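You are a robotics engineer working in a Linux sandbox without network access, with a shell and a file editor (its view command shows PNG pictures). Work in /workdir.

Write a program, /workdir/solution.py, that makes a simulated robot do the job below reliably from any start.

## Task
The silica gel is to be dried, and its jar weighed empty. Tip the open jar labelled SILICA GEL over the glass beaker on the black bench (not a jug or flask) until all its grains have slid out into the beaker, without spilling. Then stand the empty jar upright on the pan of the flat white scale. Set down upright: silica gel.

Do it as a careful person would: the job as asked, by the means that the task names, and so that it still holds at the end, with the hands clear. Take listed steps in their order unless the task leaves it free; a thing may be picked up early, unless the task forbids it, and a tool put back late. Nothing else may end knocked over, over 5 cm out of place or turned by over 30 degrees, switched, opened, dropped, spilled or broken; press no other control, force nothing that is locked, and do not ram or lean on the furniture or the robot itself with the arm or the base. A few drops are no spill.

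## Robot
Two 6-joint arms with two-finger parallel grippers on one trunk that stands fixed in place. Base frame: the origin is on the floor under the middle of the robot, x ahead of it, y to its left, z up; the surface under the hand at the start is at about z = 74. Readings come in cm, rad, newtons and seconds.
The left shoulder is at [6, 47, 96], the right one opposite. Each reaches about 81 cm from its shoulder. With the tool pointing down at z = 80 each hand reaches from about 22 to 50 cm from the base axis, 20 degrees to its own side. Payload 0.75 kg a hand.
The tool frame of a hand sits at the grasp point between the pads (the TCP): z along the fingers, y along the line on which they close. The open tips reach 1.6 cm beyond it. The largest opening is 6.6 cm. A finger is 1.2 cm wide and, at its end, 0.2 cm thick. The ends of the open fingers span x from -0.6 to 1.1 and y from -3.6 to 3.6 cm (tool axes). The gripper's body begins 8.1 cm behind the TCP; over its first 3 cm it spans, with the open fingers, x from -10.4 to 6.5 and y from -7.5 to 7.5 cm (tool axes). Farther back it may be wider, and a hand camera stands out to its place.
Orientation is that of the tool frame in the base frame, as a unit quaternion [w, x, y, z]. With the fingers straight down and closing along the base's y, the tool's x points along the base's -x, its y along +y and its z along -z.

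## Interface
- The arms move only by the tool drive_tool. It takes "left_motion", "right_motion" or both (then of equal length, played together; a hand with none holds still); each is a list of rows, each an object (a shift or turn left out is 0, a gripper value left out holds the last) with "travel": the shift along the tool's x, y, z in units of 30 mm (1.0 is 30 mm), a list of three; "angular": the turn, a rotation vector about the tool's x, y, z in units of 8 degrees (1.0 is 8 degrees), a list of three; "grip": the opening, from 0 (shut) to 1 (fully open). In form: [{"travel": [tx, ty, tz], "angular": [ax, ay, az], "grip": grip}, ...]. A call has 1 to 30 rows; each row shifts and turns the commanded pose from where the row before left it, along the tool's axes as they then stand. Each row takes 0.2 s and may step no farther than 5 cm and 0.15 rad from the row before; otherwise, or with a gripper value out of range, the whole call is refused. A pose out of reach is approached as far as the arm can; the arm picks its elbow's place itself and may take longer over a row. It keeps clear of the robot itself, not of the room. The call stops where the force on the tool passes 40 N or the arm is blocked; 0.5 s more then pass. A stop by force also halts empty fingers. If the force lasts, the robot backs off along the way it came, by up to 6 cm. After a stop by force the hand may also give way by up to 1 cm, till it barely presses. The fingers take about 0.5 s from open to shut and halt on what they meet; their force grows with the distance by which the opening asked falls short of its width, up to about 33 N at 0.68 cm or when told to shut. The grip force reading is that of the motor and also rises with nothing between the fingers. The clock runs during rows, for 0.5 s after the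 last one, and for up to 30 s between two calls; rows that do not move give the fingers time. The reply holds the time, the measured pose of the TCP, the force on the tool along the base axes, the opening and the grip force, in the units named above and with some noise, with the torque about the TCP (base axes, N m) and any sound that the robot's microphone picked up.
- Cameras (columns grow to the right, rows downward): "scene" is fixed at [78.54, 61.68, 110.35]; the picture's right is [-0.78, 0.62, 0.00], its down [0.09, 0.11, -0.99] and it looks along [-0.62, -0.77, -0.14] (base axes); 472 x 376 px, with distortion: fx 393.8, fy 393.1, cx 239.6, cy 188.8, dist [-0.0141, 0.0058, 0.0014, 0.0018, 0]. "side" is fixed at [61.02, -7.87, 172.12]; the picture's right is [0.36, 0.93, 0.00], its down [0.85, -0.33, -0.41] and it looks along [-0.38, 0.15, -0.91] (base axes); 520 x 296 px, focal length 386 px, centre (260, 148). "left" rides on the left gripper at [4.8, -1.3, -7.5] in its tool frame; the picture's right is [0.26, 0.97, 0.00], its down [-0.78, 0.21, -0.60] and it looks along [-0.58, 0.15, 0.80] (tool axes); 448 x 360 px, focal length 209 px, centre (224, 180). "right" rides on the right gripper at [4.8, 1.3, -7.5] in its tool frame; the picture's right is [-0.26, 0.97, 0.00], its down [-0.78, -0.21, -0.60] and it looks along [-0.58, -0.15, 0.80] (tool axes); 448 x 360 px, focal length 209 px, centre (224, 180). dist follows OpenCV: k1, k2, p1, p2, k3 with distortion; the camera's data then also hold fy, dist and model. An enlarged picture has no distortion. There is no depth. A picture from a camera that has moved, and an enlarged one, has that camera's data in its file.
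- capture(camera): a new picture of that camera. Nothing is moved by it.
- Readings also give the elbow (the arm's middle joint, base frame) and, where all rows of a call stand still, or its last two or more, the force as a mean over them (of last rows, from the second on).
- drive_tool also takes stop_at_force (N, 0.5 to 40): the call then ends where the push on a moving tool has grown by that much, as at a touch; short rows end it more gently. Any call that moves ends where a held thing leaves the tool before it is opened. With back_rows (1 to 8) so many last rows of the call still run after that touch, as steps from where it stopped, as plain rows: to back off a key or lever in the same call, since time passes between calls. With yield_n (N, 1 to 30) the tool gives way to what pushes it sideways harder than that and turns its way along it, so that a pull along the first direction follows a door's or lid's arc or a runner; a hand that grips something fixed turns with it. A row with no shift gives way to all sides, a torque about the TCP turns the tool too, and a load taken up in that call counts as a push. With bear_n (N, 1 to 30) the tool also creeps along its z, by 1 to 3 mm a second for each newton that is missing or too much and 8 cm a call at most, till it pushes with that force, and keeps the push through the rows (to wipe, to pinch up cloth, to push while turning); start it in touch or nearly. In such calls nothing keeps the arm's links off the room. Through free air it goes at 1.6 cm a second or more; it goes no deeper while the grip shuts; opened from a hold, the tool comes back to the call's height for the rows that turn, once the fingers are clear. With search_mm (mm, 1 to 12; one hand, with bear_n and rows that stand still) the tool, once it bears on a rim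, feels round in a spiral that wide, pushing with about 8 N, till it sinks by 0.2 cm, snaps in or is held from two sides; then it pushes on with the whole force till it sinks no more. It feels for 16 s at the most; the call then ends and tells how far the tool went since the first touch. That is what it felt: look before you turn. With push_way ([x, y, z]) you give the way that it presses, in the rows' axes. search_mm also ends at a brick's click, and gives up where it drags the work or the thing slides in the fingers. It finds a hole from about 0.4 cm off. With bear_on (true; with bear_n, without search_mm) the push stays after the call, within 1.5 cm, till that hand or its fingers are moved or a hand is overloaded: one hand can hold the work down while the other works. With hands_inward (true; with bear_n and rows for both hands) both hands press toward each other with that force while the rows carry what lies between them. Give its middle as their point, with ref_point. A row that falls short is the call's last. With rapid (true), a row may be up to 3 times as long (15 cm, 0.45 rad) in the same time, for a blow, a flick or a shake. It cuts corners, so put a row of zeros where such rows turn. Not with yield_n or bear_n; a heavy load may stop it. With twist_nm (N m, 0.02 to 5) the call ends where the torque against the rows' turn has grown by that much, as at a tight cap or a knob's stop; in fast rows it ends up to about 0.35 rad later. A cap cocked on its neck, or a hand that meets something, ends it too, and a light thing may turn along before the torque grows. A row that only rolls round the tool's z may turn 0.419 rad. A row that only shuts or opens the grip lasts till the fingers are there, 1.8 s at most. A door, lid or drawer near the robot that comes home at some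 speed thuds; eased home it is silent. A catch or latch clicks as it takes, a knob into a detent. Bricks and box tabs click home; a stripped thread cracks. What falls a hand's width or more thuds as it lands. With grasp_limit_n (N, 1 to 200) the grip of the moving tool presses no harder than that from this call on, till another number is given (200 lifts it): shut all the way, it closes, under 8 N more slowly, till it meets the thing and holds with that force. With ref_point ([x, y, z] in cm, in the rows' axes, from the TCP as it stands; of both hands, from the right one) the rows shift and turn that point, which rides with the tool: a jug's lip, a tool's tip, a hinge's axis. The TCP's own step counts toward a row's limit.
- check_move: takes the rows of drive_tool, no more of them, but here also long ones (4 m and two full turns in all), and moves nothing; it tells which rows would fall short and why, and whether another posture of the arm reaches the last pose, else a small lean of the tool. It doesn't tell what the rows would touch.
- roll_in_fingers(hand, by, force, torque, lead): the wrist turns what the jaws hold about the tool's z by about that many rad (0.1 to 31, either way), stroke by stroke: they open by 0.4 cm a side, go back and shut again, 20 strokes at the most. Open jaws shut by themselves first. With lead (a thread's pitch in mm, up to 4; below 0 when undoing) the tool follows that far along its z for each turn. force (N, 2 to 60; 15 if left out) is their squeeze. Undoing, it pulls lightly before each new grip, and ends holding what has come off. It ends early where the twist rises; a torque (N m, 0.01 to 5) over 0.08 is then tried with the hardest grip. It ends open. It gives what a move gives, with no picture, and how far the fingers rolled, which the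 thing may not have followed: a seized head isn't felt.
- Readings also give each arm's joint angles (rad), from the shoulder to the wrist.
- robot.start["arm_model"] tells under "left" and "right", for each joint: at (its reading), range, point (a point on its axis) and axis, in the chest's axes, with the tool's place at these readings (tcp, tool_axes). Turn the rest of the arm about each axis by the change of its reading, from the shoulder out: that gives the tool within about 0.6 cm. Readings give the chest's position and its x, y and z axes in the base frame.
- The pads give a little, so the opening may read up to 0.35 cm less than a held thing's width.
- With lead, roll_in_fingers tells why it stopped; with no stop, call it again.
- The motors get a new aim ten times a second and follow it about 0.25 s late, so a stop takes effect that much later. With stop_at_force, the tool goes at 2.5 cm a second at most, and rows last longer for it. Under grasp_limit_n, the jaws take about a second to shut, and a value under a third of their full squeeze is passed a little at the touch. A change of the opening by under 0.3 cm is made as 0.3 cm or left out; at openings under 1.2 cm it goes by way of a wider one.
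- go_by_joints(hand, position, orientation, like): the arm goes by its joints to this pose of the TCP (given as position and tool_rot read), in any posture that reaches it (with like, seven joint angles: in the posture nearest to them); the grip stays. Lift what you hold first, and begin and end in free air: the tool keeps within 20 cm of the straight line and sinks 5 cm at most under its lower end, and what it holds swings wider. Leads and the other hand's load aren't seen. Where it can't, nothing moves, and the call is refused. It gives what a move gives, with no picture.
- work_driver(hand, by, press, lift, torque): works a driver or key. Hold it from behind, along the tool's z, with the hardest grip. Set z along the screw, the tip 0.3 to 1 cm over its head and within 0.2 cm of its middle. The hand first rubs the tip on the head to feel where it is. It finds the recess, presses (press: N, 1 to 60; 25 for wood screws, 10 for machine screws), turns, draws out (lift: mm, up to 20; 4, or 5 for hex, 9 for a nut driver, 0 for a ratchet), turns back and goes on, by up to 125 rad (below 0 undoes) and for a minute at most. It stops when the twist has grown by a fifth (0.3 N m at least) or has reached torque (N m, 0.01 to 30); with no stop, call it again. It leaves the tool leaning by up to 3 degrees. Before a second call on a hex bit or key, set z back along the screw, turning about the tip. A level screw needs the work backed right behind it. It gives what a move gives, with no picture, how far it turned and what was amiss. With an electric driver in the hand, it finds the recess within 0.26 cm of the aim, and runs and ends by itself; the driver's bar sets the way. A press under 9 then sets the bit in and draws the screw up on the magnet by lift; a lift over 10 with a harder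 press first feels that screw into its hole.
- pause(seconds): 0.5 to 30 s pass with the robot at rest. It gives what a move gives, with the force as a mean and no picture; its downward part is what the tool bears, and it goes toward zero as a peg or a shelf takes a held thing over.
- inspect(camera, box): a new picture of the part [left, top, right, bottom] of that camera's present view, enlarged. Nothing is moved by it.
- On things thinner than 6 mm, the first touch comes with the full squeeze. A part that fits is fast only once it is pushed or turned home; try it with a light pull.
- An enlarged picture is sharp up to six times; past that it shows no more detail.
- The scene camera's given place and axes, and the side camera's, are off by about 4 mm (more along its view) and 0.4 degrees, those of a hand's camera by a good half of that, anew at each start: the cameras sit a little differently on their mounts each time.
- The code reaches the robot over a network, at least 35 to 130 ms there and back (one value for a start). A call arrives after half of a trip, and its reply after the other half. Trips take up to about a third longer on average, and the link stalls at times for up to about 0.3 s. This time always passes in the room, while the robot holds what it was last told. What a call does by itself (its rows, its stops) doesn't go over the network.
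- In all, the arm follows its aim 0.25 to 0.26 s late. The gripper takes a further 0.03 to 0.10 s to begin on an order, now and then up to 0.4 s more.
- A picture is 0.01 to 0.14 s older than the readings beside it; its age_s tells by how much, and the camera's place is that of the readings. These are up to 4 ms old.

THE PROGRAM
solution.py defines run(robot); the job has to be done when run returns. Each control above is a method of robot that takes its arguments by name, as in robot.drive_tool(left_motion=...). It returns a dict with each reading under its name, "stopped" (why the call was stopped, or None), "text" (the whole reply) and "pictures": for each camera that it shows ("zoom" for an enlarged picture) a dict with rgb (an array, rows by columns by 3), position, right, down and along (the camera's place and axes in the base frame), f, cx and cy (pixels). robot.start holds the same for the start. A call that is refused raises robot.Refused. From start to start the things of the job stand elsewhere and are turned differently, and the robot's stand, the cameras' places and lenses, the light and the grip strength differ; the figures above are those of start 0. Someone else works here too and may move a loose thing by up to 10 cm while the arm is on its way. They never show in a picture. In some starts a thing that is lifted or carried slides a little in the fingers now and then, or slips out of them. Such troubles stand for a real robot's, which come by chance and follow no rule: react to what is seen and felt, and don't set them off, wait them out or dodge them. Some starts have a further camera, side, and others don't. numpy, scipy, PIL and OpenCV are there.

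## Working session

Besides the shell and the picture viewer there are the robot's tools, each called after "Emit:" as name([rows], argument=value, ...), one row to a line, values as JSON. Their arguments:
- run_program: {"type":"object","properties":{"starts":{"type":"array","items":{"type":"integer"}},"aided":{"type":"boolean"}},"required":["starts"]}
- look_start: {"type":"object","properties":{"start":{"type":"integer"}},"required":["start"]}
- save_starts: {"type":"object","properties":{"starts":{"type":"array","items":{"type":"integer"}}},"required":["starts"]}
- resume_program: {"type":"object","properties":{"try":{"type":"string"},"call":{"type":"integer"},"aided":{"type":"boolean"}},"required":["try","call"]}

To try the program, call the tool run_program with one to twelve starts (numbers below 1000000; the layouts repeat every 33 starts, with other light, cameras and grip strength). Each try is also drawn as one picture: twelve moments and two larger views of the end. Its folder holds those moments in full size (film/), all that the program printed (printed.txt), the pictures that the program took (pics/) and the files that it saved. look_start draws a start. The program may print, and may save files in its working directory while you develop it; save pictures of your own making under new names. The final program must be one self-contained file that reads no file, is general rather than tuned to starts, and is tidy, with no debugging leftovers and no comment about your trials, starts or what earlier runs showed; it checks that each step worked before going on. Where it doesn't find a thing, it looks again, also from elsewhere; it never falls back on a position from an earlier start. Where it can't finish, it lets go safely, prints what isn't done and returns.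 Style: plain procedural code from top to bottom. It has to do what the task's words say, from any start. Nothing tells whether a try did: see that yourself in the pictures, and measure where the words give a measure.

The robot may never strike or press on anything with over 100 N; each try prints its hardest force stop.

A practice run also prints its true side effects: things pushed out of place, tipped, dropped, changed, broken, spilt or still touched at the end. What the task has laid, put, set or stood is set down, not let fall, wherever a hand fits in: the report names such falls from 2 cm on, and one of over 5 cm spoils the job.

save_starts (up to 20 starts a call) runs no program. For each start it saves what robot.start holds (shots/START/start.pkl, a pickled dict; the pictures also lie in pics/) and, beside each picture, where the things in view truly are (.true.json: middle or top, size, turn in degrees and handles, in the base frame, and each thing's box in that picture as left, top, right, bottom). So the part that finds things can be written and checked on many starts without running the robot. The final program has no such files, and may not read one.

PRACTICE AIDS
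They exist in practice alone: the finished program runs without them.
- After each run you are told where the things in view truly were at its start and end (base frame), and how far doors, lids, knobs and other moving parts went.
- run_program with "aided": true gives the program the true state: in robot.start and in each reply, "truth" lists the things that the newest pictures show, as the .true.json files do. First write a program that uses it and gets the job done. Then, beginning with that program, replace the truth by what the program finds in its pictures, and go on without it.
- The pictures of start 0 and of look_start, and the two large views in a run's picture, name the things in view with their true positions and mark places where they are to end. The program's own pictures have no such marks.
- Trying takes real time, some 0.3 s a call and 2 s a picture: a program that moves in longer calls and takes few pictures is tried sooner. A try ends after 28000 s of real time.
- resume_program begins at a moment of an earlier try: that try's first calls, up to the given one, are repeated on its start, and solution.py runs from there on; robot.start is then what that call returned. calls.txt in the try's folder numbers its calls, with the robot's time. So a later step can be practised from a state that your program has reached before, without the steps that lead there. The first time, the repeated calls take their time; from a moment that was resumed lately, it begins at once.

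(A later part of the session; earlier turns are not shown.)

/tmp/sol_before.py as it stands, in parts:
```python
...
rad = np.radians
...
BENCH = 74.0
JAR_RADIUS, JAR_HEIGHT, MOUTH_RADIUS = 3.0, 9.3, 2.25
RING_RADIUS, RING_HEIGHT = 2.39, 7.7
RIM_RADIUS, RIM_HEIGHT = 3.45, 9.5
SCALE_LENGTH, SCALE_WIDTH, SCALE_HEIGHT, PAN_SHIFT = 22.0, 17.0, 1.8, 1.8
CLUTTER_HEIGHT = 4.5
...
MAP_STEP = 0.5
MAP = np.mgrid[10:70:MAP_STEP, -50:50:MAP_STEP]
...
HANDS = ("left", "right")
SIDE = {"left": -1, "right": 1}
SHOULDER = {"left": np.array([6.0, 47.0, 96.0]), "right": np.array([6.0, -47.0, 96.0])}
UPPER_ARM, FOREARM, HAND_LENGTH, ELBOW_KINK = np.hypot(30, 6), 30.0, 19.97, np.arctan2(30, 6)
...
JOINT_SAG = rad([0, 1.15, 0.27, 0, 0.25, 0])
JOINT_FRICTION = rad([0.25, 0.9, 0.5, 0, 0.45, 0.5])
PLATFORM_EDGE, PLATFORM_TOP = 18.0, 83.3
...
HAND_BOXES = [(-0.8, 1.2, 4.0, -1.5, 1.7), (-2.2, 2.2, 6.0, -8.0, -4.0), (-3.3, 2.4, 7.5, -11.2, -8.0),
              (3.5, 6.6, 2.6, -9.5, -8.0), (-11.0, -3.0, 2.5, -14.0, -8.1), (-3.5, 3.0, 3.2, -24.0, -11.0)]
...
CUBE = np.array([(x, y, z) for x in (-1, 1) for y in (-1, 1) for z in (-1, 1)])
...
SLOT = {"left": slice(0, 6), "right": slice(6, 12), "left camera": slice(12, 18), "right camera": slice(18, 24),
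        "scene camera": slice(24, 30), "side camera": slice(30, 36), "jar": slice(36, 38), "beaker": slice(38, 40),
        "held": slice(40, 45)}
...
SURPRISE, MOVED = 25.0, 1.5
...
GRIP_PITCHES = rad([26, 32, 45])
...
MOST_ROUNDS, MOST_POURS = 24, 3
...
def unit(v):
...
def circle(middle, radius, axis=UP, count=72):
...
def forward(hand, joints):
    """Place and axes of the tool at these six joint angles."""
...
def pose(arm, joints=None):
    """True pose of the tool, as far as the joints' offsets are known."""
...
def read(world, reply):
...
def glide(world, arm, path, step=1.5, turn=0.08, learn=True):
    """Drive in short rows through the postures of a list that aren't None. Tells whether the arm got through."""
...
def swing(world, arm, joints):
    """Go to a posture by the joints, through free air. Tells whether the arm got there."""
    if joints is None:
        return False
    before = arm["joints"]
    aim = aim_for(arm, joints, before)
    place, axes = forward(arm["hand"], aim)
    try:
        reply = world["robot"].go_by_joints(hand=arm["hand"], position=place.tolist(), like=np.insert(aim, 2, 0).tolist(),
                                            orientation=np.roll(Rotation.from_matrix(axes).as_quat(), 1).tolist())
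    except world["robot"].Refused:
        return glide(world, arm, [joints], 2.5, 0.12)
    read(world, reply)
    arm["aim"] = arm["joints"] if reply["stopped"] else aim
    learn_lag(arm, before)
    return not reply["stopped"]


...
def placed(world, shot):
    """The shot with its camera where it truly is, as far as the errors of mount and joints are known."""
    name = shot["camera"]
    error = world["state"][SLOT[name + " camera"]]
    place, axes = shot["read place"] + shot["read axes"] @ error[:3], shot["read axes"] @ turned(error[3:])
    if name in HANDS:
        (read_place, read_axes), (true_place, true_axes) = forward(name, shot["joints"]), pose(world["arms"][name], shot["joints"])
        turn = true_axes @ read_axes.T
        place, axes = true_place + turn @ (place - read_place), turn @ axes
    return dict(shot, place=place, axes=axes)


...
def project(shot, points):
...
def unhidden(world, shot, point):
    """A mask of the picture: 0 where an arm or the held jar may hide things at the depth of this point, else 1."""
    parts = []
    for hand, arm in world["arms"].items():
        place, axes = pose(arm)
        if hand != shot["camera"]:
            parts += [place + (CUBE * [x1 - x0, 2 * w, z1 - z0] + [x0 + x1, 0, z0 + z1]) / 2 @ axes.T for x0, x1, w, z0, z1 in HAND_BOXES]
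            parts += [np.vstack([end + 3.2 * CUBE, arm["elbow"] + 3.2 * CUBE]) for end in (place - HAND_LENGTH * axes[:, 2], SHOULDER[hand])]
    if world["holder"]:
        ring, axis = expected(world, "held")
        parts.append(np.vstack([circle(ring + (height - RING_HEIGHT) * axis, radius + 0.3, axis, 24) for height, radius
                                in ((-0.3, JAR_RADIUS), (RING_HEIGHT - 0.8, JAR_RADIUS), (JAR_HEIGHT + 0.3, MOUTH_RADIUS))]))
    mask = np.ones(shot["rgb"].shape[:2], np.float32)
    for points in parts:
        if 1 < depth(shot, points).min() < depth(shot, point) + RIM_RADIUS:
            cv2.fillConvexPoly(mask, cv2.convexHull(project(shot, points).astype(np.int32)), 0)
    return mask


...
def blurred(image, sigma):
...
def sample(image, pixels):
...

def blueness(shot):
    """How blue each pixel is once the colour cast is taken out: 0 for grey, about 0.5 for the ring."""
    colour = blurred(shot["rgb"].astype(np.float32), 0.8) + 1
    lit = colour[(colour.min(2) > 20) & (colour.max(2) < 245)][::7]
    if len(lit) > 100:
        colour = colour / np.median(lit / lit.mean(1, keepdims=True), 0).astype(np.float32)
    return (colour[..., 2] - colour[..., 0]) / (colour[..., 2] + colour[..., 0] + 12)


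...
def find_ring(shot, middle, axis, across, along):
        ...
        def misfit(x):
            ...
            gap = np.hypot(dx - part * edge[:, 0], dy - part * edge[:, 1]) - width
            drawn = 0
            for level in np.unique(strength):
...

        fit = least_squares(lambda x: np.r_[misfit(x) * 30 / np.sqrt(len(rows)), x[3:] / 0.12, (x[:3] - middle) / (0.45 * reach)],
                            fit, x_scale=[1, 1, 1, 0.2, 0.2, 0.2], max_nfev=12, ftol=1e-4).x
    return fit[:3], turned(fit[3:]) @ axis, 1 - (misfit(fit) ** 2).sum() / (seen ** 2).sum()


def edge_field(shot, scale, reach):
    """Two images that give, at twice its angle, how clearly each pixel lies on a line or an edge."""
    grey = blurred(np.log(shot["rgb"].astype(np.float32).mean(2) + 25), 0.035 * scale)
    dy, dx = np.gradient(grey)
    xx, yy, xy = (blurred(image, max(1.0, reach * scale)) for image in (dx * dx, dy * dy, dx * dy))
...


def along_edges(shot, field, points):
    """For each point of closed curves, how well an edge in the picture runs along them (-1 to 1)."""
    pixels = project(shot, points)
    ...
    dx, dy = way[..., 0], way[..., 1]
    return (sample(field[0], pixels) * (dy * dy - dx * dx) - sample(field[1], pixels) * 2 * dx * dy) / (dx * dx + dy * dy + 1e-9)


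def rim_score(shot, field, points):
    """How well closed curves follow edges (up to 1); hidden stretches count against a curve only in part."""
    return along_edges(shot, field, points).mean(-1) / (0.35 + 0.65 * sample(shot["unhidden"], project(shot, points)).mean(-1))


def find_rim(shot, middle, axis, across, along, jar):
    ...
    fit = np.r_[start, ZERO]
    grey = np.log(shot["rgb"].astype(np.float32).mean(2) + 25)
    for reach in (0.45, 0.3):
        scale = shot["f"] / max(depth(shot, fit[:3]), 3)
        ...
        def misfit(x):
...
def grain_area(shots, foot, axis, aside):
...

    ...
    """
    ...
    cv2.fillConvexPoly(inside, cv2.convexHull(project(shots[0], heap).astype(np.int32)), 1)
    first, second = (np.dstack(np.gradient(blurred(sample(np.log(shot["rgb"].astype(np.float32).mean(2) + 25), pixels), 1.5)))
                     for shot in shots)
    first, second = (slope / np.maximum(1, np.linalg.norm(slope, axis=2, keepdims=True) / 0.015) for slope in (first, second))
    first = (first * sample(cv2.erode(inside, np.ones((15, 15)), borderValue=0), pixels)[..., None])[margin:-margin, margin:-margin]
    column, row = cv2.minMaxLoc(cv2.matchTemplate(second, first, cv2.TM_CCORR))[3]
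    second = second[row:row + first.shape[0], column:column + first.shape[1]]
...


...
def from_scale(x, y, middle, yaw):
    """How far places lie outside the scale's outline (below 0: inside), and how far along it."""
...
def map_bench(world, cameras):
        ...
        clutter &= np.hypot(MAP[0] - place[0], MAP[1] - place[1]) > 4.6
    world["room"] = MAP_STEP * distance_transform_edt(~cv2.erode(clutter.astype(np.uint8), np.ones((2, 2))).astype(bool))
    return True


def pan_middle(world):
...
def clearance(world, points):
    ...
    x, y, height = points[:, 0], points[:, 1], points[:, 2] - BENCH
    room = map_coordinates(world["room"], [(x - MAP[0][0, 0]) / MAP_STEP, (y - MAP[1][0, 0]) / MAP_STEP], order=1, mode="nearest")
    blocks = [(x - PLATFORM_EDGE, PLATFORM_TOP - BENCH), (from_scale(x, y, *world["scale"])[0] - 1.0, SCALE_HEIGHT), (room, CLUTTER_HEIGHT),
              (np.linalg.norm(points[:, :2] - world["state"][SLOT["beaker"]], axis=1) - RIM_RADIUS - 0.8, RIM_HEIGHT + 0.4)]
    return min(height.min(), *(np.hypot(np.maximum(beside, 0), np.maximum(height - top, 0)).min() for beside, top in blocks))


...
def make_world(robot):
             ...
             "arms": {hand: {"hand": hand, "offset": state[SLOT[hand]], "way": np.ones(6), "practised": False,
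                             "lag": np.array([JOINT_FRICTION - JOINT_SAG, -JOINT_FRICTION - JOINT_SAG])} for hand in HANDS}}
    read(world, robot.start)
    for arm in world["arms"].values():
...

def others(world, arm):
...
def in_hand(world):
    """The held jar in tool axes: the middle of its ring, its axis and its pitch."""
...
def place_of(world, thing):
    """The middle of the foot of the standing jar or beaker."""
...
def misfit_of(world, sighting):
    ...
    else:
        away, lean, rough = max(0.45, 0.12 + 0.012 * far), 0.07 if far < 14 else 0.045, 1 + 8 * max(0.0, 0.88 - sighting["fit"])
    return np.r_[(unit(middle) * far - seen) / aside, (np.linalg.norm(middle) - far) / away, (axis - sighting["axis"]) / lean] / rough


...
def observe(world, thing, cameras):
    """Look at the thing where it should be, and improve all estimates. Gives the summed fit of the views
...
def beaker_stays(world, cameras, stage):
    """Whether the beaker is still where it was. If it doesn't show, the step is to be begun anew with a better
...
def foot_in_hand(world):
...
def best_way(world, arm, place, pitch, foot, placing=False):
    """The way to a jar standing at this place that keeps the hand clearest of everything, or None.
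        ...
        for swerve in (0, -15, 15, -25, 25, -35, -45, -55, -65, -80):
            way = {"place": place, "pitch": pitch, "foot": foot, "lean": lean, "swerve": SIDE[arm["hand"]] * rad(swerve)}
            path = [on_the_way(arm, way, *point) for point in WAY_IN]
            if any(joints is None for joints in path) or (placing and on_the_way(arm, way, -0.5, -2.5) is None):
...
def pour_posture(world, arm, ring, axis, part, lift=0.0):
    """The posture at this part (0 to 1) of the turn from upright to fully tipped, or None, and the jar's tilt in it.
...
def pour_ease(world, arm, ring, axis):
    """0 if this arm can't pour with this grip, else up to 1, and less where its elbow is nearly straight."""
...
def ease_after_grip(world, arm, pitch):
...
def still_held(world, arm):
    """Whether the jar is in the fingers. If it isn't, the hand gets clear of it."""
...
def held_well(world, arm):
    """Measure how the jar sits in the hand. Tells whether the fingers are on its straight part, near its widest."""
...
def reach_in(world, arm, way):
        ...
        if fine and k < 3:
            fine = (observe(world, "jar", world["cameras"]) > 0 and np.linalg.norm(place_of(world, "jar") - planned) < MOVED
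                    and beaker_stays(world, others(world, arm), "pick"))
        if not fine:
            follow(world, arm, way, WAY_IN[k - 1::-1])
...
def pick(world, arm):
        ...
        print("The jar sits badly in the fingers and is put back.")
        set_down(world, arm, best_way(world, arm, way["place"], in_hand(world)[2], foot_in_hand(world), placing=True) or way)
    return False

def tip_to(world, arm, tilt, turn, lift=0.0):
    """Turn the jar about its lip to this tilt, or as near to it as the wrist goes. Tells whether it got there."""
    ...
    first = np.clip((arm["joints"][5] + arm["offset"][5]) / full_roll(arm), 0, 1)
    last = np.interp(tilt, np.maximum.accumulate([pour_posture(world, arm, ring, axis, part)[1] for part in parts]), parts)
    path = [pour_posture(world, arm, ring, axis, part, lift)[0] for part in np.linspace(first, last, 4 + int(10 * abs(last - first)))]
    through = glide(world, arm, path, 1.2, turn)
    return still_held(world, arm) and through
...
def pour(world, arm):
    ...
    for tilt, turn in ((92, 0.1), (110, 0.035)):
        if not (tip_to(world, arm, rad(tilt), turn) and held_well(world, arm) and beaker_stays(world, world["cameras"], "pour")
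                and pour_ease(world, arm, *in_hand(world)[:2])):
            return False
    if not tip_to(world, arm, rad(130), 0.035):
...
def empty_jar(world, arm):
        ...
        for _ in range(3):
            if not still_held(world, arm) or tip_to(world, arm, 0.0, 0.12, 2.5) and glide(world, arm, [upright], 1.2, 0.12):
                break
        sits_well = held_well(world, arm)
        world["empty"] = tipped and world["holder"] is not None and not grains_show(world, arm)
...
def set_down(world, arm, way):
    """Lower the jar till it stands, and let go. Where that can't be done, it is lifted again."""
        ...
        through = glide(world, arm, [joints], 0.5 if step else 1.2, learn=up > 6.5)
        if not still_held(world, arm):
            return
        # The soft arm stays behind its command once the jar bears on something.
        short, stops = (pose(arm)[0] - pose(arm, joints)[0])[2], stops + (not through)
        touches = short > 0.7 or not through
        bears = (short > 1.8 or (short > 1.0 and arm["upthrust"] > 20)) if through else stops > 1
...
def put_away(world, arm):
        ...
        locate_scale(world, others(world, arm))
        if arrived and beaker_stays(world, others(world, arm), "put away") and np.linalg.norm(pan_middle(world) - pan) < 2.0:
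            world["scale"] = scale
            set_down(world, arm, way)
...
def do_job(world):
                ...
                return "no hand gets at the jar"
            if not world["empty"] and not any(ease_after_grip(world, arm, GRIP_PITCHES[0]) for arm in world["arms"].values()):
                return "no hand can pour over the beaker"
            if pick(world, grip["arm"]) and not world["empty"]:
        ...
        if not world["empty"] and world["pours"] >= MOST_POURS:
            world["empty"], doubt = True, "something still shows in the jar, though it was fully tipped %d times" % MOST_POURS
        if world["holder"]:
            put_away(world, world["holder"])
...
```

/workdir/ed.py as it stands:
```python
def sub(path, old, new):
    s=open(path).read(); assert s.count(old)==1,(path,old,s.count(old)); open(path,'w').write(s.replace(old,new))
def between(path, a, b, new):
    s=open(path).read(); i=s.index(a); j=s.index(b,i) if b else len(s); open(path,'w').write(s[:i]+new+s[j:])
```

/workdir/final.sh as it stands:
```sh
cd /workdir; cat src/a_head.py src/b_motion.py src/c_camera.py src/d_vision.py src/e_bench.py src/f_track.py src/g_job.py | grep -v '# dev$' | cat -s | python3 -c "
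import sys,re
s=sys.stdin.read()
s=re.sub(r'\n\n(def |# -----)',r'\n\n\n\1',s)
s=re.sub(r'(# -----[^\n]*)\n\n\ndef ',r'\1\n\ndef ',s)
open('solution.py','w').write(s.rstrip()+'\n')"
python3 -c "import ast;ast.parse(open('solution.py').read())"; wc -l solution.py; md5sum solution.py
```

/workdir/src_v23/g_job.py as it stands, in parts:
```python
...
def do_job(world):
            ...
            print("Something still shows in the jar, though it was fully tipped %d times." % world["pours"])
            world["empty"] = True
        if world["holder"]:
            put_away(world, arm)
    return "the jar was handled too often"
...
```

```bash
cd /workdir && cat > /tmp/wrap.py <<'EOF'
import sys,glob
sys.path.insert(0,'/workdir')
from ed import sub
def S(old,new):
    hits=[p for p in glob.glob('/workdir/src/[a-g]_*.py') if old in open(p).read()]
    assert len(hits)==1,(old,hits)
    sub(hits[0],old,new)
S('''        reply = world["robot"].go_by_joints(hand=arm["hand"], position=place.tolist(), like=np.insert(aim, 2, 0).tolist(),
''','''        reply = world["robot"].go_by_joints(hand=arm["hand"], position=place.tolist(),
                                            like=np.insert(aim, 2, 0).tolist(),
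''')
S('''        (read_place, read_axes), (true_place, true_axes) = forward(name, shot["joints"]), pose(world["arms"][name], shot["joints"])
''','''        read_place, read_axes = forward(name, shot["joints"])
        true_place, true_axes = pose(world["arms"][name], shot["joints"])
''')
S('''            parts += [place + (CUBE * [x1 - x0, 2 * w, z1 - z0] + [x0 + x1, 0, z0 + z1]) / 2 @ axes.T for x0, x1, w, z0, z1 in HAND_BOXES]
            parts += [np.vstack([end + 3.2 * CUBE, arm["elbow"] + 3.2 * CUBE]) for end in (place - HAND_LENGTH * axes[:, 2], SHOULDER[hand])]
''','''            parts += [place + (CUBE * [x1 - x0, 2 * w, z1 - z0] + [x0 + x1, 0, z0 + z1]) / 2 @ axes.T
                      for x0, x1, w, z0, z1 in HAND_BOXES]
            parts += [np.vstack([end + 3.2 * CUBE, arm["elbow"] + 3.2 * CUBE])
                      for end in (place - HAND_LENGTH * axes[:, 2], SHOULDER[hand])]
''')
S('''        parts.append(np.vstack([circle(ring + (height - RING_HEIGHT) * axis, radius + 0.3, axis, 24) for height, radius
                                in ((-0.3, JAR_RADIUS), (RING_HEIGHT - 0.8, JAR_RADIUS), (JAR_HEIGHT + 0.3, MOUTH_RADIUS))]))
''','''        outline = (-0.3, JAR_RADIUS), (RING_HEIGHT - 0.8, JAR_RADIUS), (JAR_HEIGHT + 0.3, MOUTH_RADIUS)
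        parts.append(np.vstack([circle(ring + (height - RING_HEIGHT) * axis, radius + 0.3, axis, 24)
                                for height, radius in outline]))
''')
S('''        fit = least_squares(lambda x: np.r_[misfit(x) * 30 / np.sqrt(len(rows)), x[3:] / 0.12, (x[:3] - middle) / (0.45 * reach)],
''','''        fit = least_squares(lambda x: np.r_[misfit(x) * 30 / np.sqrt(len(rows)), x[3:] / 0.12,
                                            (x[:3] - middle) / (0.45 * reach)],
''')
S('''    return (sample(field[0], pixels) * (dy * dy - dx * dx) - sample(field[1], pixels) * 2 * dx * dy) / (dx * dx + dy * dy + 1e-9)
''','''    agreement = sample(field[0], pixels) * (dy * dy - dx * dx) - sample(field[1], pixels) * 2 * dx * dy
    return agreement / (dx * dx + dy * dy + 1e-9)
''')
S('''    return along_edges(shot, field, points).mean(-1) / (0.35 + 0.65 * sample(shot["unhidden"], project(shot, points)).mean(-1))
''','''    shown = sample(shot["unhidden"], project(shot, points)).mean(-1)
    return along_edges(shot, field, points).mean(-1) / (0.35 + 0.65 * shown)
''')
S('''def blueness(shot):
''','''def log_grey(shot):
    return np.log(shot["rgb"].astype(np.float32).mean(2) + 25)


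def blueness(shot):
''')
S('''    grey = blurred(np.log(shot["rgb"].astype(np.float32).mean(2) + 25), 0.035 * scale)
''','''    grey = blurred(log_grey(shot), 0.035 * scale)
''')
S('''    grey = np.log(shot["rgb"].astype(np.float32).mean(2) + 25)
    for reach''','''    grey = log_grey(shot)
    for reach''')
S('''    first, second = (np.dstack(np.gradient(blurred(sample(np.log(shot["rgb"].astype(np.float32).mean(2) + 25), pixels), 1.5)))
                     for shot in shots)
    first, second = (slope / np.maximum(1, np.linalg.norm(slope, axis=2, keepdims=True) / 0.015) for slope in (first, second))
    first = (first * sample(cv2.erode(inside, np.ones((15, 15)), borderValue=0), pixels)[..., None])[margin:-margin, margin:-margin]
''','''    inside = sample(cv2.erode(inside, np.ones((15, 15)), borderValue=0), pixels)
    edges = [np.dstack(np.gradient(blurred(sample(log_grey(shot), pixels), 1.5))) for shot in shots]
    first, second = (edge / np.maximum(1, np.linalg.norm(edge, axis=2, keepdims=True) / 0.015) for edge in edges)
    first = (first * inside[..., None])[margin:-margin, margin:-margin]
''')
S('''    world["room"] = MAP_STEP * distance_transform_edt(~cv2.erode(clutter.astype(np.uint8), np.ones((2, 2))).astype(bool))
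''','''    world["room"] = MAP_STEP * distance_transform_edt(cv2.erode(clutter.astype(np.uint8), np.ones((2, 2))) == 0)
''')
S('''    room = map_coordinates(world["room"], [(x - MAP[0][0, 0]) / MAP_STEP, (y - MAP[1][0, 0]) / MAP_STEP], order=1, mode="nearest")
    blocks = [(x - PLATFORM_EDGE, PLATFORM_TOP - BENCH), (from_scale(x, y, *world["scale"])[0] - 1.0, SCALE_HEIGHT), (room, CLUTTER_HEIGHT),
              (np.linalg.norm(points[:, :2] - world["state"][SLOT["beaker"]], axis=1) - RIM_RADIUS - 0.8, RIM_HEIGHT + 0.4)]
    return min(height.min(), *(np.hypot(np.maximum(beside, 0), np.maximum(height - top, 0)).min() for beside, top in blocks))
''','''    cells = [(x - MAP[0][0, 0]) / MAP_STEP, (y - MAP[1][0, 0]) / MAP_STEP]
    from_beaker = np.linalg.norm(points[:, :2] - world["state"][SLOT["beaker"]], axis=1)
    blocks = [(x - PLATFORM_EDGE, PLATFORM_TOP - BENCH),
              (from_scale(x, y, *world["scale"])[0] - 1.0, SCALE_HEIGHT),
              (map_coordinates(world["room"], cells, order=1, mode="nearest"), CLUTTER_HEIGHT),
              (from_beaker - RIM_RADIUS - 0.8, RIM_HEIGHT + 0.4)]
    gaps = [np.hypot(np.maximum(beside, 0), np.maximum(height - top, 0)).min() for beside, top in blocks]
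    return min(height.min(), *gaps)
''')
S('''                             "lag": np.array([JOINT_FRICTION - JOINT_SAG, -JOINT_FRICTION - JOINT_SAG])} for hand in HANDS}}
''','''                             "lag": np.array([JOINT_FRICTION, -JOINT_FRICTION]) - JOINT_SAG} for hand in HANDS}}
''')
S('''        away, lean, rough = max(0.45, 0.12 + 0.012 * far), 0.07 if far < 14 else 0.045, 1 + 8 * max(0.0, 0.88 - sighting["fit"])
    return np.r_[(unit(middle) * far - seen) / aside, (np.linalg.norm(middle) - far) / away, (axis - sighting["axis"]) / lean] / rough
''','''        away, lean = max(0.45, 0.12 + 0.012 * far), 0.07 if far < 14 else 0.045
        rough = 1 + 8 * max(0.0, 0.88 - sighting["fit"])
    return np.r_[(unit(middle) * far - seen) / aside, (np.linalg.norm(middle) - far) / away,
                 (axis - sighting["axis"]) / lean] / rough
''')
S('''            way = {"place": place, "pitch": pitch, "foot": foot, "lean": lean, "swerve": SIDE[arm["hand"]] * rad(swerve)}
''','''            way = dict(place=place, pitch=pitch, foot=foot, lean=lean, swerve=SIDE[arm["hand"]] * rad(swerve))
''')
S('''            fine = (observe(world, "jar", world["cameras"]) > 0 and np.linalg.norm(place_of(world, "jar") - planned) < MOVED
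''','''            fine = (observe(world, "jar", world["cameras"]) > 0
                    and np.linalg.norm(place_of(world, "jar") - planned) < MOVED
''')
S('''        set_down(world, arm, best_way(world, arm, way["place"], in_hand(world)[2], foot_in_hand(world), placing=True) or way)
''','''        way_back = best_way(world, arm, way["place"], in_hand(world)[2], foot_in_hand(world), placing=True)
        set_down(world, arm, way_back or way)
''')
S('''    last = np.interp(tilt, np.maximum.accumulate([pour_posture(world, arm, ring, axis, part)[1] for part in parts]), parts)
    path = [pour_posture(world, arm, ring, axis, part, lift)[0] for part in np.linspace(first, last, 4 + int(10 * abs(last - first)))]
''','''    tilts = np.maximum.accumulate([pour_posture(world, arm, ring, axis, part)[1] for part in parts])
    last = np.interp(tilt, tilts, parts)
    path = [pour_posture(world, arm, ring, axis, part, lift)[0]
            for part in np.linspace(first, last, 4 + int(10 * abs(last - first)))]
''')
S('''        if not (tip_to(world, arm, rad(tilt), turn) and held_well(world, arm) and beaker_stays(world, world["cameras"], "pour")
                and pour_ease(world, arm, *in_hand(world)[:2])):
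''','''        if not (tip_to(world, arm, rad(tilt), turn) and held_well(world, arm)
                and beaker_stays(world, world["cameras"], "pour") and pour_ease(world, arm, *in_hand(world)[:2])):
''')
S('''            if not still_held(world, arm) or tip_to(world, arm, 0.0, 0.12, 2.5) and glide(world, arm, [upright], 1.2, 0.12):
                break
''','''            if not still_held(world, arm):
                break
            if tip_to(world, arm, 0.0, 0.12, 2.5) and glide(world, arm, [upright], 1.2, 0.12):
                break
''')
S('''        if arrived and beaker_stays(world, others(world, arm), "put away") and np.linalg.norm(pan_middle(world) - pan) < 2.0:
''','''        scale_stays = np.linalg.norm(pan_middle(world) - pan) < 2.0
        if arrived and beaker_stays(world, others(world, arm), "put away") and scale_stays:
''')
S('''            if not world["empty"] and not any(ease_after_grip(world, arm, GRIP_PITCHES[0]) for arm in world["arms"].values()):
''','''            arms = world["arms"].values()
            if not world["empty"] and not any(ease_after_grip(world, arm, GRIP_PITCHES[0]) for arm in arms):
''')
S('''            world["empty"], doubt = True, "something still shows in the jar, though it was fully tipped %d times" % MOST_POURS
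''','''            world["empty"] = True
            doubt = "something still shows in the jar, though it was fully tipped %d times" % MOST_POURS
''')
EOF
python3 /tmp/wrap.py && sh final.sh && awk 'length>120 {print FNR": "length": "$0}' solution.py; diff /tmp/sol_before.py solution.py | wc -l; python3 -m pyflakes solution.py 2>&1 | head; grep -n "dev\|note(" solution.py | head
```

```text
1237 solution.py
bba54155ca14032e1e1a9d7e31f8831c  solution.py
142
python3.13: No module named pyflakes
```

```bash
cd /workdir && python3 -c "
used=set(range(40))|{66,100,1003,1323,1555,1788,2020,2022,2256,2488,2721,2954,3013,3186,3418,3650,3882,4034,5000,5024,6034,7007,8007,9023,10025,11054,15001,25002,35003,45004,155005,265006,375007,485008,595009,605010,715011,825012,935013,945014,955015,965016,975017,985018,995019}
order=[14,28,10,8,7,21,0,3,17,24,30,12, 1,2,4,5,6,9,11,13,15,16,18,19, 20,22,23,25,26,27,29,31,32]
print(sorted(order)==list(range(33)))
s=[33*(4000+137*i)+l for i,l in enumerate(order)]
print(s[:12]);print(s[12:24]);print(s[24:]); print(any(x in used for x in s))
"
```

```text
True
[132014, 136549, 141052, 145571, 150091, 154626, 159126, 163650, 168185, 172713, 177240, 181743]
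[186253, 190775, 195298, 199820, 204342, 208866, 213389, 217912, 222435, 226957, 231480, 236002]
[240524, 245047, 249569, 254092, 258614, 263136, 267659, 272182, 276704]
False
```

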